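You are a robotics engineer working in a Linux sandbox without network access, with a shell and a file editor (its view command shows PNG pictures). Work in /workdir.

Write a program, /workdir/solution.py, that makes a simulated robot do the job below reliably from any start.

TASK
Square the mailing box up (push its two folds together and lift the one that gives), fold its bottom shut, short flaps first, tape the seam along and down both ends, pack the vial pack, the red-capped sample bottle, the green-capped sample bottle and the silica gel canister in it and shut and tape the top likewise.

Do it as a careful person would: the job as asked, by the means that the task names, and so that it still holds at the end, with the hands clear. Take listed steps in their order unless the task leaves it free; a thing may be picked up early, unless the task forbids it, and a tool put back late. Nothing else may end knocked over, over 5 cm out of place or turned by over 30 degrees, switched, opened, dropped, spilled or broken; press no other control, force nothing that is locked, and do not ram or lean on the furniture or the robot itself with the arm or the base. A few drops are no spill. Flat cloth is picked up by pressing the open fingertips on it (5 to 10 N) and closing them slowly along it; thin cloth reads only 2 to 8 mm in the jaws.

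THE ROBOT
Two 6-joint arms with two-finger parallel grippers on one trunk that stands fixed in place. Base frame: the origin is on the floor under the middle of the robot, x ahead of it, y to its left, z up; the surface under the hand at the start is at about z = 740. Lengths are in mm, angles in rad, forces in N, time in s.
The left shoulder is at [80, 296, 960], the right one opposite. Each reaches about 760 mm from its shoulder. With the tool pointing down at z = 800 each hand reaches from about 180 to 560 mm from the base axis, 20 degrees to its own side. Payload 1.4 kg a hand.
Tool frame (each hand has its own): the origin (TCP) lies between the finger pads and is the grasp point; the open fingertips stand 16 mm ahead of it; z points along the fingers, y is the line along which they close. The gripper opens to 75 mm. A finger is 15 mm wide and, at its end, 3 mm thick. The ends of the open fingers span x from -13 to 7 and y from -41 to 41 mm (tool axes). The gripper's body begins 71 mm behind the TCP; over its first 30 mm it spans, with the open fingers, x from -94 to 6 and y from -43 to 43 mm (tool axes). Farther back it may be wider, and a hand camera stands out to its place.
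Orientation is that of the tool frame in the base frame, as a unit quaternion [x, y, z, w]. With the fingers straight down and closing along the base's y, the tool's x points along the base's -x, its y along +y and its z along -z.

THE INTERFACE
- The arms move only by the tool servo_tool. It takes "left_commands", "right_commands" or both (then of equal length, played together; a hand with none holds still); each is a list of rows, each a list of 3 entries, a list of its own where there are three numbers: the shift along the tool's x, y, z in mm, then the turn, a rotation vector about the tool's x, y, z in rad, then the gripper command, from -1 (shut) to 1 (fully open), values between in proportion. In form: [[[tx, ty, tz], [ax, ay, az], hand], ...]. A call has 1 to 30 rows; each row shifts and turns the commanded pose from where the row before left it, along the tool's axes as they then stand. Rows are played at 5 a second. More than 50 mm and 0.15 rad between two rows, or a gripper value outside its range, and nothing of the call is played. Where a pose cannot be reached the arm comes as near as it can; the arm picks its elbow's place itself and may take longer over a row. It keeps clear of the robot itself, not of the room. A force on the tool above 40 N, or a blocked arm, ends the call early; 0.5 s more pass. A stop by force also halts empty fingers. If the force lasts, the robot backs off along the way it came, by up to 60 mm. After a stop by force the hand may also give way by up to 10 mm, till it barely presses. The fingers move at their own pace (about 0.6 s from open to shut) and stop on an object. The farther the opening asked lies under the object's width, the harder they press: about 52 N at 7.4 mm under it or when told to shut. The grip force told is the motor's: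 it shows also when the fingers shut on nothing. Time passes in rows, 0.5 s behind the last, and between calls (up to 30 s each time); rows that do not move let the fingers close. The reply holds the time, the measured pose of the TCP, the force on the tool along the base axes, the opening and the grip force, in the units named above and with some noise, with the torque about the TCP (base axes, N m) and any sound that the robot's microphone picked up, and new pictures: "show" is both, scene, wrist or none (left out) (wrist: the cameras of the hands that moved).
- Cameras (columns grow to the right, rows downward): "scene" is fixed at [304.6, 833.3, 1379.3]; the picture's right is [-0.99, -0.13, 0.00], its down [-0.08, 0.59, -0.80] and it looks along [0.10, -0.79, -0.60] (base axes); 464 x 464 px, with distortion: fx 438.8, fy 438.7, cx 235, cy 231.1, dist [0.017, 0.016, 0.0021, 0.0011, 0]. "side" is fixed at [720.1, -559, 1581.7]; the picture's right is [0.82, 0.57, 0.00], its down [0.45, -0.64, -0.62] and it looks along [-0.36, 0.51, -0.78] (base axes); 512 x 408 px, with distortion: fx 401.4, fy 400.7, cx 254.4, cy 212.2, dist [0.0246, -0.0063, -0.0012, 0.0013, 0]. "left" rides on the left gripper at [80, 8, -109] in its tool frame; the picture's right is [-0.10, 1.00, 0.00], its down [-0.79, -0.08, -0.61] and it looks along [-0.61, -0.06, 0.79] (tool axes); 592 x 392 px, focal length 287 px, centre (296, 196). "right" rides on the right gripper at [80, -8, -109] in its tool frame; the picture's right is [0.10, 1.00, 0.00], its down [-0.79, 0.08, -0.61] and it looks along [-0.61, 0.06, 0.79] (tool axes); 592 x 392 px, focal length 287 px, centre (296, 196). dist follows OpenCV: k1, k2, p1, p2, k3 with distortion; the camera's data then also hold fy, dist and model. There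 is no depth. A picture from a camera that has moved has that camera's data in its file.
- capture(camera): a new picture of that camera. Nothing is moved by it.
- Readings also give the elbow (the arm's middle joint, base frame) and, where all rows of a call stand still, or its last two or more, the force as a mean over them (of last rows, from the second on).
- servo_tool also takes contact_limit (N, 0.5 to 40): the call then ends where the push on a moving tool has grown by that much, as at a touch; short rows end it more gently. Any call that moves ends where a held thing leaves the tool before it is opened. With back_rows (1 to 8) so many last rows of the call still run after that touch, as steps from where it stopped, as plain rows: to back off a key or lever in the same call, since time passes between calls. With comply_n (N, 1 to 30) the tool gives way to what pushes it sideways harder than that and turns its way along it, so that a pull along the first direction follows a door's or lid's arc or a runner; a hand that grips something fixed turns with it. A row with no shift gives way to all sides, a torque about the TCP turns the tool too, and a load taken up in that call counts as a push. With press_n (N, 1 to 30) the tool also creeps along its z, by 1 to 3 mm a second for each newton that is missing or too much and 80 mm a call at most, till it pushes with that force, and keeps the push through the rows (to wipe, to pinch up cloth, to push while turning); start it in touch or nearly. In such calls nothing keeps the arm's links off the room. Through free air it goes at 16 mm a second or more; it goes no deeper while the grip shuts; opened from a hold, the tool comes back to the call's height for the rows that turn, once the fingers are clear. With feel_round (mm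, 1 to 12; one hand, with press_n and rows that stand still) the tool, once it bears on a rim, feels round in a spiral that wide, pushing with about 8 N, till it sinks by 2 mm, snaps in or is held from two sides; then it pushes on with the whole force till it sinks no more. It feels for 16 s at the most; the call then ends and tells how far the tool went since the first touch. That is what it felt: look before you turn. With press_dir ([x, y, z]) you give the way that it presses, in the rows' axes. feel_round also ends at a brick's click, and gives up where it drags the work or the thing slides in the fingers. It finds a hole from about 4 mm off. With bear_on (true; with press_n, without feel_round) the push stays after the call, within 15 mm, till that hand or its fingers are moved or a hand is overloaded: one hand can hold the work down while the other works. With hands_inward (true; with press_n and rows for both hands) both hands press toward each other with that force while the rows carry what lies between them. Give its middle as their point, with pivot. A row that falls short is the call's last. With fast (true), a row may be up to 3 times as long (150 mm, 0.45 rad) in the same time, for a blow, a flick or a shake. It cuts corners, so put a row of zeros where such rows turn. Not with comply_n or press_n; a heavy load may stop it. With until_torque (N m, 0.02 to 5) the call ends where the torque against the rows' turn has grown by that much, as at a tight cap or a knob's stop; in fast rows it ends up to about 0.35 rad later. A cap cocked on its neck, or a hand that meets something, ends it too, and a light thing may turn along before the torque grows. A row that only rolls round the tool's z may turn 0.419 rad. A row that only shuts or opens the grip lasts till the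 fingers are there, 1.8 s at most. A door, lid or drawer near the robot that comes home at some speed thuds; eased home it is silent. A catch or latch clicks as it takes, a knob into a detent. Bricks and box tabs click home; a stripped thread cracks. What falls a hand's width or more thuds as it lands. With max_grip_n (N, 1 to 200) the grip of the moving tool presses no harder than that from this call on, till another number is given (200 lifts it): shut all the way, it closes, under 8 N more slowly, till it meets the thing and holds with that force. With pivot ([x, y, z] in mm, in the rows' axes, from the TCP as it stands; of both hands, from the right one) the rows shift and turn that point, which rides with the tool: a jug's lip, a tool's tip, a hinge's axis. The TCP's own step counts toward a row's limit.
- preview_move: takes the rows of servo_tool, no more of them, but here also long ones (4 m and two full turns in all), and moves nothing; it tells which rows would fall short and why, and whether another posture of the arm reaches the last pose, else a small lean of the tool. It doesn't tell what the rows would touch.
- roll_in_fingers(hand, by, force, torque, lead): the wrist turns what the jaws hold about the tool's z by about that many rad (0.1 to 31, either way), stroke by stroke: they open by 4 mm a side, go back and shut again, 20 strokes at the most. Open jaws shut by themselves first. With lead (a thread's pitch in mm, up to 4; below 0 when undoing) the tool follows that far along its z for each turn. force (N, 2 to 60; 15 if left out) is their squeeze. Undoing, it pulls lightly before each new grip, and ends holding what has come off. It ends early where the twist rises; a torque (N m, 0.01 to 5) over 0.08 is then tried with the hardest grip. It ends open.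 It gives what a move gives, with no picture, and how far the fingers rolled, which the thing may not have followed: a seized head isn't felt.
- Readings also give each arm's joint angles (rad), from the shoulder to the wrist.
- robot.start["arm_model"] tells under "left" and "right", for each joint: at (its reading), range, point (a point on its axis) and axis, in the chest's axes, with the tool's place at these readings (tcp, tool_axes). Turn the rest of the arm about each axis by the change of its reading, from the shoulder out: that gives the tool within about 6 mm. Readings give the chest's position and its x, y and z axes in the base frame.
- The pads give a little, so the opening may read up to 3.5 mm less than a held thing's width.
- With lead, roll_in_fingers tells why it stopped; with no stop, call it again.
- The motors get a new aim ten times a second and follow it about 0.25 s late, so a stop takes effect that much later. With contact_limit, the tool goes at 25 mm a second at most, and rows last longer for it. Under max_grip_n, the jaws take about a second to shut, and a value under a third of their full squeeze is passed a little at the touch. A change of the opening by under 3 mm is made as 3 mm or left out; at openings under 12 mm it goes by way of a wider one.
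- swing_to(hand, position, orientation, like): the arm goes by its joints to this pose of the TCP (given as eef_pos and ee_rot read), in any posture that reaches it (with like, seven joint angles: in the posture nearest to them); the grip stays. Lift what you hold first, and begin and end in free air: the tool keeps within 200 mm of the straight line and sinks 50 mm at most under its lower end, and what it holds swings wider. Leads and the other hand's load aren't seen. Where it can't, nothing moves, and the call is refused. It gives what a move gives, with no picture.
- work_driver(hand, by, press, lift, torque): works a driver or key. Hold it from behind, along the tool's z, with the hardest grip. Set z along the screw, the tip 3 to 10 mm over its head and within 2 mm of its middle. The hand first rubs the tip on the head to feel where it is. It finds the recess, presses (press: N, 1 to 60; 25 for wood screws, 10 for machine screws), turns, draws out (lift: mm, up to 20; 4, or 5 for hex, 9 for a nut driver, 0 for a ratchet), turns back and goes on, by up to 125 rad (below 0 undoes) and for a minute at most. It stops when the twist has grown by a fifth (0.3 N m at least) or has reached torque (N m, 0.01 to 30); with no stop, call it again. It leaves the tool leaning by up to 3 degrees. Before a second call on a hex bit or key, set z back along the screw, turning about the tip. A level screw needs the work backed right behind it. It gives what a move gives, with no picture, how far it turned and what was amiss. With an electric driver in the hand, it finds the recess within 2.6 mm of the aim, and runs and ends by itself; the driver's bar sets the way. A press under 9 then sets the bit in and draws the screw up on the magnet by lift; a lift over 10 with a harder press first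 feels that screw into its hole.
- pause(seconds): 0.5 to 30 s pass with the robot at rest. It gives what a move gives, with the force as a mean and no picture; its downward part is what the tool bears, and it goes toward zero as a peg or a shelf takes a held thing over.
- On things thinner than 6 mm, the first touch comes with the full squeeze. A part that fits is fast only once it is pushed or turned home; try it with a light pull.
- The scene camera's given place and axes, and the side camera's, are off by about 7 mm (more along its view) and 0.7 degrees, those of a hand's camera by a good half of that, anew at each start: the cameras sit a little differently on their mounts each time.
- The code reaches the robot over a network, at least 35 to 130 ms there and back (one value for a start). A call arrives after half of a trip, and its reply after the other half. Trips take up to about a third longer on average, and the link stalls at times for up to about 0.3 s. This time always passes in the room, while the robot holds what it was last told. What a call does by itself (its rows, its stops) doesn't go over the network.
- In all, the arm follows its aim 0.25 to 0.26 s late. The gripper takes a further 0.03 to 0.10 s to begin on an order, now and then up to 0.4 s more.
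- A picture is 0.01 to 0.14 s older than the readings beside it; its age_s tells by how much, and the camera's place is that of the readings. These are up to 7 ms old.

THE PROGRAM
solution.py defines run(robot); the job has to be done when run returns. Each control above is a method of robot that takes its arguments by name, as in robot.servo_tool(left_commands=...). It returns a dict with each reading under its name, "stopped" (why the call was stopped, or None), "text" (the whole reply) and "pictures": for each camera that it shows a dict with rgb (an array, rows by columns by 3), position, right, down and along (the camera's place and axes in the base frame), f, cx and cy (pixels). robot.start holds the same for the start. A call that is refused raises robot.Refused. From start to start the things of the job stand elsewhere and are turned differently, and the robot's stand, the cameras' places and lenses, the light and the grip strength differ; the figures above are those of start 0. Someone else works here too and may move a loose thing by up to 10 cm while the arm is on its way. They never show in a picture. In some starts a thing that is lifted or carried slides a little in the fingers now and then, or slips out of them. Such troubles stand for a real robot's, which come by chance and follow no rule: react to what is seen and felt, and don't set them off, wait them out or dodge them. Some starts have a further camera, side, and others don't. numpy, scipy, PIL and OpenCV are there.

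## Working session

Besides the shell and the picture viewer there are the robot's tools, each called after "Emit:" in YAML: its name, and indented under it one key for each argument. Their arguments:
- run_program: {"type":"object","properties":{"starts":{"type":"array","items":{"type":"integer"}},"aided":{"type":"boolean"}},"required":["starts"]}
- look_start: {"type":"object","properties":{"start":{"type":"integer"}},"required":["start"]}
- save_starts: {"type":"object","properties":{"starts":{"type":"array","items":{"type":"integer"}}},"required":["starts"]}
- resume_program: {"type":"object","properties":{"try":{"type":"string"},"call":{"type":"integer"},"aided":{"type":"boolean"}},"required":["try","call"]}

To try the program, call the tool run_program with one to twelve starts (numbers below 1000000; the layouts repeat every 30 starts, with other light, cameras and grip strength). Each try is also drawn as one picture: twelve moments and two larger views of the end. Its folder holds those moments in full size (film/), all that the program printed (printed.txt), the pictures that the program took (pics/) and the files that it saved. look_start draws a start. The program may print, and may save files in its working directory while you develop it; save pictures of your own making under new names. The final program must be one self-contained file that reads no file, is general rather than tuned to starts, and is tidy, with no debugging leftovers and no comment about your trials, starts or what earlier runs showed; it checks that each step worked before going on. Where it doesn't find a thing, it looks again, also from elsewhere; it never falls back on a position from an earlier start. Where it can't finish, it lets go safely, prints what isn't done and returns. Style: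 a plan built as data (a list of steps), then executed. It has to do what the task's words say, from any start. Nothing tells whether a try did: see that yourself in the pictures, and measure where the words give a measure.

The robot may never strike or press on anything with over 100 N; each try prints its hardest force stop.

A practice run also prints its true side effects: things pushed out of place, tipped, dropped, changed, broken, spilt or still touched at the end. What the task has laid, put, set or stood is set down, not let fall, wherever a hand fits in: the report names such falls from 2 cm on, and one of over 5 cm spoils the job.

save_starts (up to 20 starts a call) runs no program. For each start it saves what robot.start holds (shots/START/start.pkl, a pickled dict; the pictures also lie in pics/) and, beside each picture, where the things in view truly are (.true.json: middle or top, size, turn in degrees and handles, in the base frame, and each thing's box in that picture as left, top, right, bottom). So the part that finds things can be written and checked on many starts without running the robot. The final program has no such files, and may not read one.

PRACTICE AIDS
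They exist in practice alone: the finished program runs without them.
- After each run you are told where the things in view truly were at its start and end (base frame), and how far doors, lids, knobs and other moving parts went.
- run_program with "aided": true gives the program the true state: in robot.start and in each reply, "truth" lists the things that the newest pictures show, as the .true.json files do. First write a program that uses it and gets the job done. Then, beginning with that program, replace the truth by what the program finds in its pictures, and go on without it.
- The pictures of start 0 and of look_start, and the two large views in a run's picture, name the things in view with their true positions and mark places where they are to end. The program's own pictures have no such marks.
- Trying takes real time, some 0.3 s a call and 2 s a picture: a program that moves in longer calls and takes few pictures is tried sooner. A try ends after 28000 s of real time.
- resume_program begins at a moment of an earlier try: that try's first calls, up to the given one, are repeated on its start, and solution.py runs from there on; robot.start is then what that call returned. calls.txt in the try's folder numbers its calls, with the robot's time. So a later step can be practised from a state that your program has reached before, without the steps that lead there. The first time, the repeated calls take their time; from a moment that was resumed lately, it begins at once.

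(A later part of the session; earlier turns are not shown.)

Emit:
run_program:
  starts: [17,31,32,34,35,36,38,40,41,42,45,46]
  aided: true

```text
start 17: the program ran to its end; ended at 362 s after 265 calls; force stops 0; side effects: none; picture: runs/078_start17/film.png
truly, at the start (base frame, mm): mailing box middle [364.0, -23.0, 742.0], turned -94.0 degrees; vial pack middle [351.0, 168.0, 759.0], turned 63.0 degrees; mailing box inside top [320.0, -20.0, 828.0], turned -94.0 degrees; red-capped sample bottle middle [293.0, -354.0, 775.0], turned -71.0 degrees; green-capped sample bottle middle [342.0, 255.0, 775.0], turned 164.0 degrees; silica gel canister middle [578.0, 84.0, 761.0], turned -38.0 degrees; mailing box back bottom flap middle [259.0, -186.0, 752.0], turned to 0.0 degrees (shut 90.0, open 0.0); mailing box back wall middle [353.0, -192.0, 752.0], turned to 178.0 degrees (shut 90.0, open 0.0); mailing box left bottom flap middle [277.0, 18.0, 749.0], turned to 0.0 degrees (shut 90.0, open 0.0); mailing box left wall middle [366.0, 12.0, 749.0], turned to 2.0 degrees (shut 90.0, open 0.0); mailing box right bottom flap middle [261.0, -221.0, 745.0], turned to -0.0 degrees (shut 90.0, open 0.0); mailing box right wall middle [350.0, -228.0, 745.0], turned to 2.0 degrees (shut 90.0, open 0.0); mailing box front bottom flap middle [270.0, -17.0, 742.0], turned to 0.0 degrees (shut 90.0, open 0.0); mailing box back top flap middle [446.0, -199.0, 752.0], turned to 0.0 degrees (shut 90.0, open 0.0); mailing box right top flap middle [440.0, -233.0, 745.0], turned to -0.0 degrees (shut 90.0, open 0.0); mailing box left top flap middle [456.0, 6.0, 749.0], turned to 0.0 degrees (shut 90.0, open 0.0)
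truly, at the end (base frame, mm): mailing box middle [364.0, -23.0, 742.0], turned -94.0 degrees; vial pack middle [351.0, 168.0, 759.0], turned 63.0 degrees; mailing box inside top [320.0, -20.0, 828.0], turned -94.0 degrees; red-capped sample bottle middle [293.0, -354.0, 775.0], turned -71.0 degrees; green-capped sample bottle middle [342.0, 255.0, 775.0], turned 164.0 degrees; silica gel canister middle [578.0, 84.0, 761.0], turned -38.0 degrees; mailing box back bottom flap middle [259.0, -186.0, 752.0], turned to 0.0 degrees (shut 90.0, open 0.0); mailing box right bottom flap middle [261.0, -221.0, 745.0], turned to -0.0 degrees (shut 90.0, open 0.0); mailing box back wall middle [353.0, -192.0, 752.0], turned to 178.0 degrees (shut 90.0, open 0.0); mailing box right wall middle [350.0, -228.0, 745.0], turned to 2.0 degrees (shut 90.0, open 0.0); mailing box back top flap middle [446.0, -199.0, 752.0], turned to 0.0 degrees (shut 90.0, open 0.0); mailing box right top flap middle [440.0, -233.0, 745.0], turned to -0.0 degrees (shut 90.0, open 0.0); mailing box left bottom flap middle [277.0, 18.0, 749.0], turned to 0.0 degrees (shut 90.0, open 0.0); mailing box left wall middle [366.0, 12.0, 749.0], turned to 2.0 degrees (shut 90.0, open 0.0); mailing box front bottom flap middle [270.0, -17.0, 742.0], turned to 0.0 degrees (shut 90.0, open 0.0); mailing box front top flap middle [458.0, -29.0, 742.0], turned to 0.0 degrees (shut 90.0, open 0.0)
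truly, parts that move: mailing box back bottom flap turns from 90 (shut) to 0 (open) degrees: 0 at the start, 0 to 0 on the way, 0 at the end; mailing box back wall turns from 90 (shut) to 0 (open) degrees: 178 at the start, 178 to 178 on the way, 178 at the end; mailing box left bottom flap turns from 90 (shut) to 0 (open) degrees: 0 at the start, 0 to 0 on the way, 0 at the end; mailing box left wall turns from 90 (shut) to 0 (open) degrees: 2 at the start, 2 to 2 on the way, 2 at the end; mailing box right bottom flap turns from 90 (shut) to 0 (open) degrees: -0 at the start, -0 to -0 on the way, -0 at the end; mailing box right wall turns from 90 (shut) to 0 (open) degrees: 2 at the start, 2 to 2 on the way, 2 at the end; mailing box front bottom flap turns from 90 (shut) to 0 (open) degrees: 0 at the start, 0 to 0 on the way, 0 at the end; mailing box back top flap turns from 90 (shut) to 0 (open) degrees: 0 at the start, 0 to 0 on the way, 0 at the end
make room: vial pack: the vial pack does not stay where it was seen
make room: vial pack: the vial pack does not stay where it was seen
make room: vial pack: the vial pack does not stay where it was seen
make room: vial pack: there is no room to take the vial pack
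make room: vial pack: there is no place for the vial pack
make room: vial pack: there is no place for the vial pack
make room: vial pack: there is no place for the vial pack
Not done: make room: vial pack; make room: red-capped sample bottle; make room: green-capped sample bottle; make room: silica gel canister; slide the flat box into reach; lay the tape gun ready; square the box up; stand it bottom up; bottom: fold the short fla
real 768 s 74 pics

start 31: the program ran to its end; ended at 640 s after 333 calls; force stops 0; side effects: none; picture: runs/078_start31/film.png
truly, at the start (base frame, mm): mailing box middle [535.0, 48.0, 742.0], turned -89.0 degrees; vial pack middle [325.0, 250.0, 759.0], turned 111.0 degrees; mailing box inside top [490.0, 47.0, 828.0], turned -89.0 degrees; red-capped sample bottle middle [351.0, -193.0, 775.0], turned -127.0 degrees; green-capped sample bottle middle [519.0, 242.0, 775.0], turned 81.0 degrees; silica gel canister middle [502.0, 385.0, 761.0], turned -149.0 degrees; mailing box back bottom flap middle [443.0, -123.0, 752.0], turned to 0.0 degrees (shut 90.0, open 0.0); mailing box front bottom flap middle [441.0, 47.0, 742.0], turned to 0.0 degrees (shut 90.0, open 0.0); mailing box left bottom flap middle [444.0, 82.0, 749.0], turned to 0.0 degrees (shut 90.0, open 0.0); mailing box right bottom flap middle [448.0, -158.0, 745.0], turned to -0.0 degrees (shut 90.0, open 0.0); mailing box back wall middle [537.0, -122.0, 752.0], turned to 178.0 degrees (shut 90.0, open 0.0); mailing box left wall middle [534.0, 83.0, 749.0], turned to 2.0 degrees (shut 90.0, open 0.0); mailing box right wall middle [538.0, -157.0, 745.0], turned to 2.0 degrees (shut 90.0, open 0.0); mailing box back top flap middle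 [631.0, -120.0, 752.0], turned to 0.0 degrees (shut 90.0, open 0.0); mailing box front top flap middle [628.0, 50.0, 742.0], turned to 0.0 degrees (shut 90.0, open 0.0); mailing box left top flap middle [624.0, 85.0, 749.0], turned to 0.0 degrees (shut 90.0, open 0.0)
truly, at the end (base frame, mm): mailing box middle [365.0, -153.0, 876.0], turned -51.0 degrees; vial pack middle [390.0, 418.0, 759.0], turned -159.0 degrees; mailing box inside top [433.0, -98.0, 921.0], turned -51.0 degrees; red-capped sample bottle middle [329.0, -598.0, 775.0], turned 153.0 degrees; green-capped sample bottle middle [419.0, 286.0, 775.0], turned 86.0 degrees; silica gel canister middle [502.0, 385.0, 761.0], turned -149.0 degrees; mailing box front bottom flap middle [390.0, -133.0, 956.0], turned to 47.6 degrees (shut 90.0, open 0.0); mailing box right bottom flap middle [486.0, -161.0, 922.0], turned to 91.5 degrees (shut 90.0, open 0.0); mailing box back bottom flap middle [480.0, -69.0, 956.0], turned to 47.4 degrees (shut 90.0, open 0.0); mailing box left bottom flap middle [384.0, -40.0, 919.0], turned to 95.9 degrees (shut 90.0, open 0.0); mailing box right wall middle [512.0, -196.0, 876.0], turned to 87.7 degrees (shut 90.0, open 0.0); mailing box left wall middle [359.0, -6.0, 876.0], turned to 87.7 degrees (shut 90.0, open 0.0); mailing box front top flap middle [366.0, -153.0, 783.0], turned to 0.4 degrees (shut 90.0, open 0.0); mailing box back wall middle [505.0, -49.0, 876.0], turned to 92.3 degrees (shut 90.0, open 0.0); mailing box right top flap middle [511.0, -196.0, 787.0], turned to -0.0 degrees (shut 90.0, open 0.0); mailing box left top flap middle [359.0, -7.0, 787.0], turned to 1.1 degrees (shut 90.0, open 0.0)
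truly, parts that move: mailing box back bottom flap turns from 90 (shut) to 0 (open) degrees: 0 at the start, -15.5 to 81.4 on the way, 47.4 at the end; mailing box front bottom flap turns from 90 (shut) to 0 (open) degrees: 0 at the start, -1.4 to 81.5 on the way, 47.6 at the end; mailing box left bottom flap turns from 90 (shut) to 0 (open) degrees: 0 at the start, 0 to 157.7 on the way, 95.9 at the end; mailing box right bottom flap turns from 90 (shut) to 0 (open) degrees: -0 at the start, -0 to 150.7 on the way, 91.5 at the end; mailing box back wall turns from 90 (shut) to 0 (open) degrees: 178 at the start, 45 to 178 on the way, 92.3 at the end; mailing box left wall turns from 90 (shut) to 0 (open) degrees: 2 at the start, 2 to 135 on the way, 87.7 at the end; mailing box right wall turns from 90 (shut) to 0 (open) degrees: 2 at the start, 2 to 135 on the way, 87.7 at the end; mailing box back top flap turns from 90 (shut) to 0 (open) degrees: 0 at the start, 0 to 0.8 on the way, 0.8 at the end
bottom: tape the seam: the tape gun does not stay where it was seen
bottom: tape the seam: the tape gun does not stay where it was seen
bottom: tape the seam: the tape gun does not stay where it was seen
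Not done: bottom: tape the seam; tip it onto its side; stand it on its bottom; pack the vial pack; pack the red-capped sample bottle; pack the green-capped sample bottle; pack the silica gel canister; top: fold the short flaps; top: fold the far long flap; top
real 1203 s 82 pics

start 32: the program ran to its end; ended at 670 s after 349 calls; force stops 0; side effects: none; picture: runs/078_start32/film.png
truly, at the start (base frame, mm): mailing box middle [394.0, 6.0, 742.0], turned -84.0 degrees; vial pack middle [465.0, 317.0, 759.0], turned 28.0 degrees; mailing box inside top [349.0, 1.0, 828.0], turned -84.0 degrees; red-capped sample bottle middle [349.0, -330.0, 775.0], turned 57.0 degrees; green-capped sample bottle middle [580.0, 234.0, 775.0], turned -140.0 degrees; silica gel canister middle [610.0, 133.0, 761.0], turned -61.0 degrees; mailing box front bottom flap middle [300.0, -4.0, 742.0], turned to 0.0 degrees (shut 90.0, open 0.0); mailing box left bottom flap middle [301.0, 32.0, 749.0], turned to 0.0 degrees (shut 90.0, open 0.0); mailing box back bottom flap middle [318.0, -173.0, 752.0], turned to 0.0 degrees (shut 90.0, open 0.0); mailing box left wall middle [390.0, 41.0, 749.0], turned to 2.0 degrees (shut 90.0, open 0.0); mailing box right bottom flap middle [325.0, -207.0, 745.0], turned to -0.0 degrees (shut 90.0, open 0.0); mailing box back wall middle [411.0, -163.0, 752.0], turned to 178.0 degrees (shut 90.0, open 0.0); mailing box right wall middle [415.0, -198.0, 745.0], turned to 2.0 degrees (shut 90.0, open 0.0); mailing box left top flap middle [480.0, 50.0, 749.0], turned to 0.0 degrees (shut 90.0, open 0.0); mailing box front top flap middle [487.0, 16.0, 742.0], turned to 0.0 degrees (shut 90.0, open 0.0); mailing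 box back top flap middle [504.0, -153.0, 752.0], turned to 0.0 degrees (shut 90.0, open 0.0)
truly, at the end (base frame, mm): mailing box middle [357.0, -155.0, 876.0], turned -51.0 degrees; vial pack middle [465.0, 317.0, 759.0], turned 28.0 degrees; mailing box inside top [424.0, -100.0, 921.0], turned -51.0 degrees; red-capped sample bottle middle [329.0, -590.0, 775.0], turned 16.0 degrees; green-capped sample bottle middle [394.0, 413.0, 775.0], turned -114.0 degrees; silica gel canister middle [323.0, 278.0, 761.0], turned -89.0 degrees; mailing box front bottom flap middle [382.0, -135.0, 956.0], turned to 47.8 degrees (shut 90.0, open 0.0); mailing box right bottom flap middle [477.0, -162.0, 922.0], turned to 92.1 degrees (shut 90.0, open 0.0); mailing box back bottom flap middle [470.0, -70.0, 956.0], turned to 47.6 degrees (shut 90.0, open 0.0); mailing box left bottom flap middle [375.0, -42.0, 920.0], turned to 94.0 degrees (shut 90.0, open 0.0); mailing box right wall middle [503.0, -197.0, 876.0], turned to 87.8 degrees (shut 90.0, open 0.0); mailing box left wall middle [349.0, -8.0, 876.0], turned to 87.8 degrees (shut 90.0, open 0.0); mailing box front top flap middle [357.0, -155.0, 783.0], turned to 0.2 degrees (shut 90.0, open 0.0); mailing box back wall middle [495.0, -50.0, 876.0], turned to 92.2 degrees (shut 90.0, open 0.0); mailing box right top flap middle [503.0, -197.0, 787.0], turned to -0.0 degrees (shut 90.0, open 0.0); mailing box left top flap middle [349.0, -8.0, 787.0], turned to 0.6 degrees (shut 90.0, open 0.0)
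truly, parts that move: mailing box front bottom flap turns from 90 (shut) to 0 (open) degrees: 0 at the start, 0 to 81.8 on the way, 47.8 at the end; mailing box left bottom flap turns from 90 (shut) to 0 (open) degrees: 0 at the start, 0 to 155.6 on the way, 94 at the end; mailing box back bottom flap turns from 90 (shut) to 0 (open) degrees: 0 at the start, -16.4 to 81.5 on the way, 47.6 at the end; mailing box left wall turns from 90 (shut) to 0 (open) degrees: 2 at the start, 2 to 135 on the way, 87.8 at the end; mailing box right bottom flap turns from 90 (shut) to 0 (open) degrees: -0 at the start, -0 to 152.4 on the way, 92.1 at the end; mailing box back wall turns from 90 (shut) to 0 (open) degrees: 178 at the start, 45 to 178 on the way, 92.2 at the end; mailing box right wall turns from 90 (shut) to 0 (open) degrees: 2 at the start, 2 to 135 on the way, 87.8 at the end; mailing box left top flap turns from 90 (shut) to 0 (open) degrees: 0 at the start, 0 to 0.6 on the way, 0.6 at the end
  !stop 178 stopped in row 29 (left hand): the arm was blocked; the commanded pose is now the measured one
bottom: fold the far long flap: a move was cut short (stopped in row 29 (left hand): the arm was blocked; the commanded pose is now the measured one)
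bottom: tape the seam: the tape gun does not stay where it was seen
bottom: tape the seam: the tape gun does not stay where it was seen
bottom: tape the seam: the tape gun does not stay where it was seen
Not done: bottom: tape the seam; tip it onto its side; stand it on its bottom; pack the vial pack; pack the red-capped sample bottle; pack the green-capped sample bottle; pack the silica gel canister; top: fold the short flaps; top: fold the far long flap; top
real 1368 s 89 pics

start 34: the program ran to its end; ended at 338 s after 174 calls; force stops 1, the hardest at 40 N; side effects: none; picture: runs/078_start34/film.png
truly, at the start (base frame, mm): mailing box middle [486.0, 57.0, 742.0], turned -101.0 degrees; vial pack middle [333.0, 297.0, 759.0], turned 80.0 degrees; mailing box inside top [443.0, 66.0, 828.0], turned -101.0 degrees; red-capped sample bottle middle [374.0, -332.0, 775.0], turned -83.0 degrees; green-capped sample bottle middle [421.0, 239.0, 775.0], turned 177.0 degrees; silica gel canister middle [514.0, 322.0, 761.0], turned -121.0 degrees; mailing box back bottom flap middle [363.0, -92.0, 752.0], turned to 0.0 degrees (shut 90.0, open 0.0); mailing box right bottom flap middle [360.0, -127.0, 745.0], turned to -0.0 degrees (shut 90.0, open 0.0); mailing box back wall middle [455.0, -110.0, 752.0], turned to 178.0 degrees (shut 90.0, open 0.0); mailing box front bottom flap middle [394.0, 75.0, 742.0], turned to 0.0 degrees (shut 90.0, open 0.0); mailing box right wall middle [448.0, -144.0, 745.0], turned to 2.0 degrees (shut 90.0, open 0.0); mailing box left bottom flap middle [405.0, 109.0, 749.0], turned to 0.0 degrees (shut 90.0, open 0.0); mailing box left wall middle [493.0, 92.0, 749.0], turned to 2.0 degrees (shut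 90.0, open 0.0); mailing box back top flap middle [547.0, -127.0, 752.0], turned to 0.0 degrees (shut 90.0, open 0.0); mailing box right top flap middle [537.0, -161.0, 745.0], turned to -0.0 degrees (shut 90.0, open 0.0); mailing box front top flap middle [579.0, 40.0, 742.0], turned to 0.0 degrees (shut 90.0, open 0.0)
truly, at the end (base frame, mm): mailing box middle [427.0, 75.0, 742.0], turned -92.0 degrees; vial pack middle [388.0, 381.0, 759.0], turned 14.0 degrees; mailing box inside top [383.0, 76.0, 828.0], turned -92.0 degrees; red-capped sample bottle middle [340.0, -352.0, 775.0], turned -89.0 degrees; green-capped sample bottle middle [402.0, 281.0, 775.0], turned -168.0 degrees; silica gel canister middle [531.0, 286.0, 761.0], turned -124.0 degrees; mailing box back bottom flap middle [334.0, 86.0, 915.0], turned to 0.0 degrees (shut 90.0, open 0.0); mailing box back wall middle [428.0, 82.0, 915.0], turned to 87.4 degrees (shut 90.0, open 0.0); mailing box left bottom flap middle [342.0, 204.0, 829.0], turned to 0.3 degrees (shut 90.0, open 0.0); mailing box left wall middle [432.0, 200.0, 829.0], turned to 92.6 degrees (shut 90.0, open 0.0); mailing box right bottom flap middle [333.0, -40.0, 828.0], turned to 0.0 degrees (shut 90.0, open 0.0); mailing box back top flap middle [521.0, 79.0, 915.0], turned to 0.0 degrees (shut 90.0, open 0.0); mailing box right wall middle [423.0, -43.0, 829.0], turned to 92.6 degrees (shut 90.0, open 0.0); mailing box left top flap middle [522.0, 196.0, 829.0], turned to 1.3 degrees (shut 90.0, open 0.0); mailing box right top flap middle [513.0, -47.0, 828.0], turned to -0.0 degrees (shut 90.0, open 0.0); mailing box front bottom flap middle [334.0, 78.0, 742.0], turned to 0.0 degrees (shut 90.0, open 0.0)
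truly, parts that move: mailing box back bottom flap turns from 90 (shut) to 0 (open) degrees: 0 at the start, 0 to 0 on the way, 0 at the end; mailing box right bottom flap turns from 90 (shut) to 0 (open) degrees: -0 at the start, -0 to -0 on the way, 0 at the end; mailing box back wall turns from 90 (shut) to 0 (open) degrees: 178 at the start, 45 to 178 on the way, 87.4 at the end; mailing box front bottom flap turns from 90 (shut) to 0 (open) degrees: 0 at the start, 0 to 0.1 on the way, 0 at the end; mailing box right wall turns from 90 (shut) to 0 (open) degrees: 2 at the start, 2 to 135 on the way, 92.6 at the end; mailing box left bottom flap turns from 90 (shut) to 0 (open) degrees: 0 at the start, 0 to 0.3 on the way, 0.3 at the end; mailing box left wall turns from 90 (shut) to 0 (open) degrees: 2 at the start, 2 to 135 on the way, 92.6 at the end; mailing box back top flap turns from 90 (shut) to 0 (open) degrees: 0 at the start, 0 to 0 on the way, 0 at the end
square the box up: a path leaves the arm's reach
square the box up: a path leaves the arm's reach
  !stop 149 stopped in row 23 (right hand): the force on the tool passed its limit at 40 N (the readings are from after the stop); the commanded pose is now the m
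square the box up: a move was cut short (stopped in row 23 (right hand): the force on the tool passed its limit at 40 N (the readings are from after the stop); the commanded pose is now the measured one)
square the box up: a path leaves the arm's reach
Not done: square the box up; stand it bottom up; bottom: fold the short flaps; bottom: fold the far long flap; bottom: fold the near long flap; bottom: tape the seam; tip it onto its side; stand it on its bottom; pack the vial pack; pack the red-capped sample 
real 783 s 36 pics

start 35: the program ran to its end; ended at 695 s after 341 calls; force stops 0; side effects: none; picture: runs/078_start35/film.png
truly, at the start (base frame, mm): mailing box middle [410.0, 5.0, 742.0], turned -90.0 degrees; vial pack middle [299.0, 258.0, 759.0], turned 142.0 degrees; mailing box inside top [365.0, 5.0, 828.0], turned -90.0 degrees; red-capped sample bottle middle [260.0, -325.0, 775.0], turned 106.0 degrees; green-capped sample bottle middle [569.0, 166.0, 775.0], turned 134.0 degrees; silica gel canister middle [525.0, 257.0, 761.0], turned -102.0 degrees; blue tape gun middle [424.0, -456.0, 769.0], turned 2.0 degrees; mailing box left bottom flap middle [320.0, 40.0, 749.0], turned to 0.0 degrees (shut 90.0, open 0.0); mailing box left wall middle [410.0, 40.0, 749.0], turned to 2.0 degrees (shut 90.0, open 0.0); mailing box front bottom flap middle [316.0, 5.0, 742.0], turned to 0.0 degrees (shut 90.0, open 0.0); mailing box right bottom flap middle [320.0, -200.0, 745.0], turned to -0.0 degrees (shut 90.0, open 0.0); mailing box left top flap middle [500.0, 40.0, 749.0], turned to 0.0 degrees (shut 90.0, open 0.0); mailing box back bottom flap middle [316.0, -165.0, 752.0], turned to 0.0 degrees (shut 90.0, open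 0.0); mailing box right wall middle [410.0, -200.0, 745.0], turned to 2.0 degrees (shut 90.0, open 0.0); mailing box front top flap middle [504.0, 5.0, 742.0], turned to 0.0 degrees (shut 90.0, open 0.0); mailing box back wall middle [410.0, -165.0, 752.0], turned to 178.0 degrees (shut 90.0, open 0.0)
truly, at the end (base frame, mm): mailing box middle [355.0, -153.0, 876.0], turned -51.0 degrees; vial pack middle [394.0, 278.0, 759.0], turned 175.0 degrees; mailing box inside top [422.0, -99.0, 921.0], turned -51.0 degrees; red-capped sample bottle middle [338.0, -348.0, 775.0], turned 133.0 degrees; green-capped sample bottle middle [385.0, 406.0, 775.0], turned 172.0 degrees; silica gel canister middle [493.0, 374.0, 761.0], turned -48.0 degrees; mailing box front bottom flap middle [380.0, -133.0, 956.0], turned to 47.7 degrees (shut 90.0, open 0.0); mailing box right bottom flap middle [475.0, -161.0, 922.0], turned to 91.0 degrees (shut 90.0, open 0.0); mailing box back bottom flap middle [469.0, -69.0, 956.0], turned to 47.4 degrees (shut 90.0, open 0.0); mailing box left bottom flap middle [374.0, -41.0, 920.0], turned to 93.9 degrees (shut 90.0, open 0.0); mailing box right wall middle [501.0, -196.0, 876.0], turned to 87.8 degrees (shut 90.0, open 0.0); mailing box left wall middle [348.0, -6.0, 876.0], turned to 87.8 degrees (shut 90.0, open 0.0); mailing box front top flap middle [355.0, -153.0, 783.0], turned to 0.4 degrees (shut 90.0, open 0.0); mailing box back wall middle [494.0, -49.0, 876.0], turned to 92.2 degrees (shut 90.0, open 0.0); mailing box right top flap middle [501.0, -196.0, 787.0], turned to -0.0 degrees (shut 90.0, open 0.0); mailing box left top flap middle [348.0, -7.0, 787.0], turned to 1.0 degrees (shut 90.0, open 0.0)
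truly, parts that move: mailing box left bottom flap turns from 90 (shut) to 0 (open) degrees: 0 at the start, 0 to 154.4 on the way, 93.9 at the end; mailing box left wall turns from 90 (shut) to 0 (open) degrees: 2 at the start, 2 to 135 on the way, 87.8 at the end; mailing box front bottom flap turns from 90 (shut) to 0 (open) degrees: 0 at the start, 0 to 81.8 on the way, 47.7 at the end; mailing box right bottom flap turns from 90 (shut) to 0 (open) degrees: -0 at the start, -0 to 150 on the way, 91 at the end; mailing box left top flap turns from 90 (shut) to 0 (open) degrees: 0 at the start, 0 to 1.2 on the way, 1 at the end; mailing box back bottom flap turns from 90 (shut) to 0 (open) degrees: 0 at the start, -16.6 to 81.3 on the way, 47.4 at the end; mailing box right wall turns from 90 (shut) to 0 (open) degrees: 2 at the start, 2 to 135 on the way, 87.8 at the end; mailing box front top flap turns from 90 (shut) to 0 (open) degrees: 0 at the start, 0 to 1.6 on the way, 0.4 at the end
bottom: tape the seam: the tape gun does not stay where it was seen
bottom: tape the seam: the tape gun does not stay where it was seen
bottom: tape the seam: the tape gun does not stay where it was seen
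Not done: bottom: tape the seam; tip it onto its side; stand it on its bottom; pack the vial pack; pack the red-capped sample bottle; pack the green-capped sample bottle; pack the silica gel canister; top: fold the short flaps; top: fold the far long flap; top
real 1409 s 88 pics

start 36: the program ran to its end; ended at 294 s after 210 calls; force stops 0; side effects: none; picture: runs/078_start36/film.png
truly, at the start (base frame, mm): mailing box middle [460.0, 105.0, 742.0], turned -90.0 degrees; vial pack middle [339.0, 398.0, 759.0], turned 92.0 degrees; mailing box inside top [415.0, 105.0, 828.0], turned -90.0 degrees; red-capped sample bottle middle [452.0, -242.0, 775.0], turned -43.0 degrees; green-capped sample bottle middle [435.0, 372.0, 775.0], turned 134.0 degrees; silica gel canister middle [583.0, 292.0, 761.0], turned -120.0 degrees; mailing box back bottom flap middle [366.0, -65.0, 752.0], turned to 0.0 degrees (shut 90.0, open 0.0); mailing box right bottom flap middle [370.0, -100.0, 745.0], turned to -0.0 degrees (shut 90.0, open 0.0); mailing box back wall middle [460.0, -65.0, 752.0], turned to 178.0 degrees (shut 90.0, open 0.0); mailing box left bottom flap middle [370.0, 140.0, 749.0], turned to 0.0 degrees (shut 90.0, open 0.0); mailing box front bottom flap middle [366.0, 105.0, 742.0], turned to 0.0 degrees (shut 90.0, open 0.0); mailing box right wall middle [460.0, -100.0, 745.0], turned to 2.0 degrees (shut 90.0, open 0.0); mailing box left wall middle [460.0, 140.0, 749.0], turned to 2.0 degrees (shut 90.0, open 0.0); mailing box back top flap middle [554.0, -65.0, 752.0], turned to 0.0 degrees (shut 90.0, open 0.0); mailing box right top flap middle [550.0, -100.0, 745.0], turned to -0.0 degrees (shut 90.0, open 0.0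); mailing box left top flap middle [550.0, 140.0, 749.0], turned to 0.0 degrees (shut 90.0, open 0.0)
truly, at the end (base frame, mm): vial pack middle [339.0, 398.0, 759.0], turned 92.0 degrees; mailing box inside top [415.0, 105.0, 828.0], turned -90.0 degrees; red-capped sample bottle middle [452.0, -242.0, 775.0], turned -43.0 degrees; green-capped sample bottle middle [435.0, 372.0, 775.0], turned 134.0 degrees; silica gel canister middle [583.0, 292.0, 761.0], turned -120.0 degrees; mailing box left bottom flap middle [370.0, 140.0, 749.0], turned to 0.0 degrees (shut 90.0, open 0.0); mailing box right bottom flap middle [370.0, -100.0, 745.0], turned to -0.0 degrees (shut 90.0, open 0.0); mailing box front bottom flap middle [366.0, 105.0, 742.0], turned to 0.0 degrees (shut 90.0, open 0.0); mailing box back bottom flap middle [366.0, -65.0, 752.0], turned to 0.0 degrees (shut 90.0, open 0.0); mailing box left wall middle [460.0, 140.0, 749.0], turned to 2.0 degrees (shut 90.0, open 0.0); blue tape gun middle [474.0, -356.0, 769.0], turned 2.0 degrees; mailing box right wall middle [460.0, -100.0, 745.0], turned to 2.0 degrees (shut 90.0, open 0.0); mailing box back wall middle [460.0, -65.0, 752.0], turned to 178.0 degrees (shut 90.0, open 0.0); mailing box left top flap middle [550.0, 140.0, 749.0], turned to 0.0 degrees (shut 90.0, open 0.0); mailing box right top flap middle [550.0, -100.0, 745.0], turned to -0.0 degrees (shut 90.0, open 0.0)
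truly, parts that move: mailing box back bottom flap turns from 90 (shut) to 0 (open) degrees: 0 at the start, 0 to 0 on the way, 0 at the end; mailing box right bottom flap turns from 90 (shut) to 0 (open) degrees: -0 at the start, -0 to -0 on the way, -0 at the end; mailing box back wall turns from 90 (shut) to 0 (open) degrees: 178 at the start, 178 to 178 on the way, 178 at the end; mailing box left bottom flap turns from 90 (shut) to 0 (open) degrees: 0 at the start, 0 to 0 on the way, 0 at the end; mailing box front bottom flap turns from 90 (shut) to 0 (open) degrees: 0 at the start, 0 to 0 on the way, 0 at the end; mailing box right wall turns from 90 (shut) to 0 (open) degrees: 2 at the start, 2 to 2 on the way, 2 at the end; mailing box left wall turns from 90 (shut) to 0 (open) degrees: 2 at the start, 2 to 2 on the way, 2 at the end; mailing box back top flap turns from 90 (shut) to 0 (open) degrees: 0 at the start, 0 to 0 on the way, 0 at the end
find the box and the things: the red-capped sample bottle is not in sight
find the box and the things: the red-capped sample bottle is not in sight
find the box and the things: the red-capped sample bottle is not in sight
find the box and the things: the red-capped sample bottle is not in sight
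Not done: find the box and the things; make room: vial pack; make room: red-capped sample bottle; make room: green-capped sample bottle; make room: silica gel canister; slide the flat box into reach; lay the tape gun ready; square the box up; stand it bottom u
real 710 s 102 pics

start 38: the program ran to its end; ended at 126 s after 77 calls; force stops 0; side effects: none; picture: runs/078_start38/film.png
truly, at the start (base frame, mm): mailing box middle [510.0, 55.0, 742.0], turned -90.0 degrees; vial pack middle [381.0, 356.0, 759.0], turned 120.0 degrees; mailing box inside top [465.0, 55.0, 828.0], turned -90.0 degrees; red-capped sample bottle middle [465.0, -274.0, 775.0], turned 35.0 degrees; green-capped sample bottle middle [647.0, 266.0, 775.0], turned -54.0 degrees; silica gel canister middle [466.0, 230.0, 761.0], turned -140.0 degrees; mailing box left bottom flap middle [420.0, 90.0, 749.0], turned to 0.0 degrees (shut 90.0, open 0.0); mailing box back bottom flap middle [416.0, -115.0, 752.0], turned to 0.0 degrees (shut 90.0, open 0.0); mailing box front bottom flap middle [416.0, 55.0, 742.0], turned to 0.0 degrees (shut 90.0, open 0.0); mailing box right bottom flap middle [420.0, -150.0, 745.0], turned to -0.0 degrees (shut 90.0, open 0.0); mailing box left wall middle [510.0, 90.0, 749.0], turned to 2.0 degrees (shut 90.0, open 0.0); mailing box back wall middle [510.0, -115.0, 752.0], turned to 178.0 degrees (shut 90.0, open 0.0); mailing box right wall middle [510.0, -150.0, 745.0], turned to 2.0 degrees (shut 90.0, open 0.0); mailing box left top flap middle [600.0, 90.0, 749.0], turned to 0.0 degrees (shut 90.0, open 0.0); mailing box front top flap middle [604.0, 55.0, 742.0], turned to 0.0 degrees (shut 90.0, open 0.0); mailing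 box back top flap middle [604.0, -115.0, 752.0], turned to 0.0 degrees (shut 90.0, open 0.0)
truly, at the end (base frame, mm): mailing box middle [510.0, 55.0, 742.0], turned -90.0 degrees; vial pack middle [381.0, 356.0, 759.0], turned 120.0 degrees; mailing box inside top [465.0, 55.0, 828.0], turned -90.0 degrees; red-capped sample bottle middle [465.0, -274.0, 775.0], turned 35.0 degrees; green-capped sample bottle middle [647.0, 266.0, 775.0], turned -54.0 degrees; silica gel canister middle [466.0, 230.0, 761.0], turned -140.0 degrees; mailing box right bottom flap middle [420.0, -150.0, 745.0], turned to -0.0 degrees (shut 90.0, open 0.0); mailing box back bottom flap middle [416.0, -115.0, 752.0], turned to 0.0 degrees (shut 90.0, open 0.0); mailing box left bottom flap middle [420.0, 90.0, 749.0], turned to 0.0 degrees (shut 90.0, open 0.0); mailing box front bottom flap middle [416.0, 55.0, 742.0], turned to 0.0 degrees (shut 90.0, open 0.0); mailing box right wall middle [510.0, -150.0, 745.0], turned to 2.0 degrees (shut 90.0, open 0.0); mailing box back wall middle [510.0, -115.0, 752.0], turned to 178.0 degrees (shut 90.0, open 0.0); mailing box left wall middle [510.0, 90.0, 749.0], turned to 2.0 degrees (shut 90.0, open 0.0); blue tape gun middle [524.0, -406.0, 769.0], turned 2.0 degrees
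truly, parts that move: mailing box left bottom flap turns from 90 (shut) to 0 (open) degrees: 0 at the start, 0 to 0 on the way, 0 at the end; mailing box back bottom flap turns from 90 (shut) to 0 (open) degrees: 0 at the start, 0 to 0 on the way, 0 at the end; mailing box front bottom flap turns from 90 (shut) to 0 (open) degrees: 0 at the start, 0 to 0 on the way, 0 at the end; mailing box right bottom flap turns from 90 (shut) to 0 (open) degrees: -0 at the start, -0 to -0 on the way, -0 at the end; mailing box left wall turns from 90 (shut) to 0 (open) degrees: 2 at the start, 2 to 2 on the way, 2 at the end; mailing box back wall turns from 90 (shut) to 0 (open) degrees: 178 at the start, 178 to 178 on the way, 178 at the end; mailing box right wall turns from 90 (shut) to 0 (open) degrees: 2 at the start, 2 to 2 on the way, 2 at the end; mailing box left top flap turns from 90 (shut) to 0 (open) degrees: 0 at the start, 0 to 0 on the way, 0 at the end
make room: red-capped sample bottle: there is no place for the red-capped sample bottle
make room: red-capped sample bottle: there is no place for the red-capped sample bottle
make room: red-capped sample bottle: there is no place for the red-capped sample bottle
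make room: red-capped sample bottle: there is no place for the red-capped sample bottle
make room: red-capped sample bottle: there is no place for the red-capped sample bottle
make room: red-capped sample bottle: there is no place for the red-capped sample bottle
make room: red-capped sample bottle: there is no place for the red-capped sample bottle
Not done: make room: red-capped sample bottle; make room: green-capped sample bottle; make room: silica gel canister; slide the flat box into reach; lay the tape gun ready; square the box up; stand it bottom up; bottom: fold the short flaps; bottom: fold the f
real 316 s 22 pics

start 40: the program ran to its end; ended at 685 s after 340 calls; force stops 0; side effects: none; picture: runs/078_start40/film.png
truly, at the start (base frame, mm): mailing box middle [386.0, -4.0, 742.0], turned -99.0 degrees; vial pack middle [318.0, 232.0, 759.0], turned 128.0 degrees; mailing box inside top [342.0, 2.0, 828.0], turned -99.0 degrees; red-capped sample bottle middle [398.0, -347.0, 775.0], turned 50.0 degrees; green-capped sample bottle middle [461.0, 167.0, 775.0], turned -106.0 degrees; silica gel canister middle [531.0, 186.0, 761.0], turned 92.0 degrees; mailing box back bottom flap middle [267.0, -158.0, 752.0], turned to 0.0 degrees (shut 90.0, open 0.0); mailing box front bottom flap middle [293.0, 10.0, 742.0], turned to 0.0 degrees (shut 90.0, open 0.0); mailing box right bottom flap middle [265.0, -193.0, 745.0], turned to -0.0 degrees (shut 90.0, open 0.0); mailing box left bottom flap middle [302.0, 44.0, 749.0], turned to 0.0 degrees (shut 90.0, open 0.0); mailing box back wall middle [360.0, -172.0, 752.0], turned to 178.0 degrees (shut 90.0, open 0.0); mailing box right wall middle [354.0, -207.0, 745.0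], turned to 2.0 degrees (shut 90.0, open 0.0); mailing box left wall middle [391.0, 30.0, 749.0], turned to 2.0 degrees (shut 90.0, open 0.0); mailing box back top flap middle [452.0, -187.0, 752.0], turned to 0.0 degrees (shut 90.0, open 0.0); mailing box front top flap middle [479.0, -19.0, 742.0], turned to 0.0 degrees (shut 90.0, open 0.0); mailing box right top flap middle [443.0, -221.0, 745.0], turned to -0.0 degrees (shut 90.0, open 0.0)
truly, at the end (base frame, mm): mailing box middle [360.0, -156.0, 876.0], turned -50.0 degrees; vial pack middle [404.0, 275.0, 759.0], turned 175.0 degrees; mailing box inside top [427.0, -101.0, 921.0], turned -50.0 degrees; red-capped sample bottle middle [348.0, -386.0, 775.0], turned 41.0 degrees; green-capped sample bottle middle [393.0, 402.0, 775.0], turned -71.0 degrees; silica gel canister middle [505.0, 365.0, 761.0], turned -166.0 degrees; mailing box front bottom flap middle [385.0, -136.0, 956.0], turned to 47.6 degrees (shut 90.0, open 0.0); mailing box right bottom flap middle [480.0, -162.0, 924.0], turned to 88.8 degrees (shut 90.0, open 0.0); mailing box back bottom flap middle [473.0, -70.0, 956.0], turned to 47.7 degrees (shut 90.0, open 0.0); mailing box left bottom flap middle [377.0, -43.0, 917.0], turned to 98.0 degrees (shut 90.0, open 0.0); mailing box right wall middle [507.0, -197.0, 876.0], turned to 87.9 degrees (shut 90.0, open 0.0); mailing box left wall middle [351.0, -9.0, 876.0], turned to 87.9 degrees (shut 90.0, open 0.0); mailing box front top flap middle [361.0, -155.0, 783.0], turned to 1.1 degrees (shut 90.0, open 0.0); mailing box back wall middle [498.0, -50.0, 876.0], turned to 92.1 degrees (shut 90.0, open 0.0); mailing box right top flap middle [506.0, -197.0, 787.0], turned to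 -0.0 degrees (shut 90.0, open 0.0); mailing box left top flap middle [351.0, -9.0, 787.0], turned to 0.0 degrees (shut 90.0, open 0.0)
truly, parts that move: mailing box back bottom flap turns from 90 (shut) to 0 (open) degrees: 0 at the start, -15.7 to 82.1 on the way, 47.7 at the end; mailing box front bottom flap turns from 90 (shut) to 0 (open) degrees: 0 at the start, -1.7 to 81.6 on the way, 47.6 at the end; mailing box right bottom flap turns from 90 (shut) to 0 (open) degrees: -0 at the start, -0 to 145.4 on the way, 88.8 at the end; mailing box left bottom flap turns from 90 (shut) to 0 (open) degrees: 0 at the start, 0 to 160.8 on the way, 98 at the end; mailing box back wall turns from 90 (shut) to 0 (open) degrees: 178 at the start, 45 to 178 on the way, 92.1 at the end; mailing box right wall turns from 90 (shut) to 0 (open) degrees: 2 at the start, 2 to 135 on the way, 87.9 at the end; mailing box left wall turns from 90 (shut) to 0 (open) degrees: 2 at the start, 2 to 135 on the way, 87.9 at the end; mailing box back top flap turns from 90 (shut) to 0 (open) degrees: 0 at the start, 0 to 0.8 on the way, 0.5 at the end
bottom: tape the seam: the tape gun does not stay where it was seen
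bottom: tape the seam: the tape gun does not stay where it was seen
bottom: tape the seam: the tape gun does not stay where it was seen
Not done: bottom: tape the seam; tip it onto its side; stand it on its bottom; pack the vial pack; pack the red-capped sample bottle; pack the green-capped sample bottle; pack the silica gel canister; top: fold the short flaps; top: fold the far long flap; top
real 1246 s 84 pics

start 41: the program ran to its end; ended at 155 s after 99 calls; force stops 0; side effects: none; picture: runs/078_start41/film.png
truly, at the start (base frame, mm): vial pack middle [592.0, 193.0, 759.0], turned 38.0 degrees; mailing box inside top [397.0, 7.0, 828.0], turned -89.0 degrees; red-capped sample bottle middle [412.0, -353.0, 775.0], turned -10.0 degrees; green-capped sample bottle middle [636.0, 77.0, 775.0], turned -174.0 degrees; silica gel canister middle [369.0, 200.0, 761.0], turned 58.0 degrees; mailing box back bottom flap middle [350.0, -163.0, 752.0], turned to 0.0 degrees (shut 90.0, open 0.0); mailing box right bottom flap middle [354.0, -199.0, 745.0], turned to -0.0 degrees (shut 90.0, open 0.0); mailing box front bottom flap middle [348.0, 6.0, 742.0], turned to 0.0 degrees (shut 90.0, open 0.0); mailing box back wall middle [444.0, -163.0, 752.0], turned to 178.0 degrees (shut 90.0, open 0.0); mailing box left bottom flap middle [352.0, 42.0, 749.0], turned to 0.0 degrees (shut 90.0, open 0.0); mailing box right wall middle [444.0, -198.0, 745.0], turned to 2.0 degrees (shut 90.0, open 0.0); mailing box left wall middle [442.0, 42.0, 749.0], turned to 2.0 degrees (shut 90.0, open 0.0); mailing box back top flap middle [538.0, -162.0, 752.0], turned to 0.0 degrees (shut 90.0, open 0.0); mailing box right top flap middle [534.0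, -197.0, 745.0], turned to -0.0 degrees (shut 90.0, open 0.0); mailing box front top flap middle [536.0, 8.0, 742.0], turned to 0.0 degrees (shut 90.0, open 0.0); mailing box left top flap middle [532.0, 43.0, 749.0], turned to 0.0 degrees (shut 90.0, open 0.0)
truly, at the end (base frame, mm): vial pack middle [399.0, 323.0, 759.0], turned 4.0 degrees; mailing box inside top [397.0, 7.0, 828.0], turned -89.0 degrees; red-capped sample bottle middle [412.0, -353.0, 775.0], turned -10.0 degrees; green-capped sample bottle middle [636.0, 77.0, 775.0], turned -174.0 degrees; silica gel canister middle [369.0, 200.0, 761.0], turned 58.0 degrees; mailing box back bottom flap middle [350.0, -163.0, 752.0], turned to 0.0 degrees (shut 90.0, open 0.0); mailing box right bottom flap middle [354.0, -199.0, 745.0], turned to -0.0 degrees (shut 90.0, open 0.0); mailing box right wall middle [444.0, -198.0, 745.0], turned to 2.0 degrees (shut 90.0, open 0.0); mailing box back wall middle [444.0, -163.0, 752.0], turned to 178.0 degrees (shut 90.0, open 0.0); mailing box left bottom flap middle [352.0, 42.0, 749.0], turned to 0.0 degrees (shut 90.0, open 0.0); mailing box left wall middle [442.0, 42.0, 749.0], turned to 2.0 degrees (shut 90.0, open 0.0); mailing box front bottom flap middle [348.0, 6.0, 742.0], turned to 0.0 degrees (shut 90.0, open 0.0); mailing box right top flap middle [534.0, -197.0, 745.0], turned to -0.0 degrees (shut 90.0, open 0.0); mailing box back top flap middle [538.0, -162.0, 752.0], turned to 0.0 degrees (shut 90.0, open 0.0)
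truly, parts that move: mailing box back bottom flap turns from 90 (shut) to 0 (open) degrees: 0 at the start, 0 to 0 on the way, 0 at the end; mailing box right bottom flap turns from 90 (shut) to 0 (open) degrees: -0 at the start, -0 to -0 on the way, -0 at the end; mailing box front bottom flap turns from 90 (shut) to 0 (open) degrees: 0 at the start, 0 to 0 on the way, 0 at the end; mailing box back wall turns from 90 (shut) to 0 (open) degrees: 178 at the start, 178 to 178 on the way, 178 at the end; mailing box left bottom flap turns from 90 (shut) to 0 (open) degrees: 0 at the start, 0 to 0 on the way, 0 at the end; mailing box right wall turns from 90 (shut) to 0 (open) degrees: 2 at the start, 2 to 2 on the way, 2 at the end; mailing box left wall turns from 90 (shut) to 0 (open) degrees: 2 at the start, 2 to 2 on the way, 2 at the end; mailing box back top flap turns from 90 (shut) to 0 (open) degrees: 0 at the start, 0 to 0 on the way, 0 at the end
make room: red-capped sample bottle: there is no place for the red-capped sample bottle
make room: red-capped sample bottle: there is no place for the red-capped sample bottle
make room: red-capped sample bottle: there is no place for the red-capped sample bottle
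make room: red-capped sample bottle: there is no place for the red-capped sample bottle
make room: red-capped sample bottle: there is no place for the red-capped sample bottle
make room: red-capped sample bottle: there is no place for the red-capped sample bottle
make room: red-capped sample bottle: there is no place for the red-capped sample bottle
Not done: make room: red-capped sample bottle; make room: green-capped sample bottle; make room: silica gel canister; slide the flat box into reach; lay the tape gun ready; square the box up; stand it bottom up; bottom: fold the short flaps; bottom: fold the f
real 385 s 30 pics

start 42: the program ran to its end; ended at 665 s after 340 calls; force stops 0; side effects: none; picture: runs/078_start42/film.png
truly, at the start (base frame, mm): mailing box middle [439.0, 11.0, 742.0], turned -92.0 degrees; vial pack middle [480.0, 272.0, 759.0], turned 146.0 degrees; mailing box inside top [395.0, 13.0, 828.0], turned -92.0 degrees; red-capped sample bottle middle [606.0, -317.0, 775.0], turned -116.0 degrees; green-capped sample bottle middle [626.0, 257.0, 775.0], turned -30.0 degrees; silica gel canister middle [587.0, 182.0, 761.0], turned 165.0 degrees; mailing box back bottom flap middle [339.0, -155.0, 752.0], turned to 0.0 degrees (shut 90.0, open 0.0); mailing box front bottom flap middle [346.0, 15.0, 742.0], turned to 0.0 degrees (shut 90.0, open 0.0); mailing box right bottom flap middle [341.0, -190.0, 745.0], turned to -0.0 degrees (shut 90.0, open 0.0); mailing box left bottom flap middle [351.0, 50.0, 749.0], turned to 0.0 degrees (shut 90.0, open 0.0); mailing box back wall middle [433.0, -159.0, 752.0], turned to 178.0 degrees (shut 90.0, open 0.0); mailing box right wall middle [431.0, -194.0, 745.0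], turned to 2.0 degrees (shut 90.0, open 0.0); mailing box left wall middle [441.0, 46.0, 749.0], turned to 2.0 degrees (shut 90.0, open 0.0); mailing box back top flap middle [526.0, -163.0, 752.0], turned to 0.0 degrees (shut 90.0, open 0.0); mailing box right top flap middle [521.0, -197.0, 745.0], turned to -0.0 degrees (shut 90.0, open 0.0); mailing box front top flap middle [533.0, 7.0, 742.0], turned to 0.0 degrees (shut 90.0, open 0.0)
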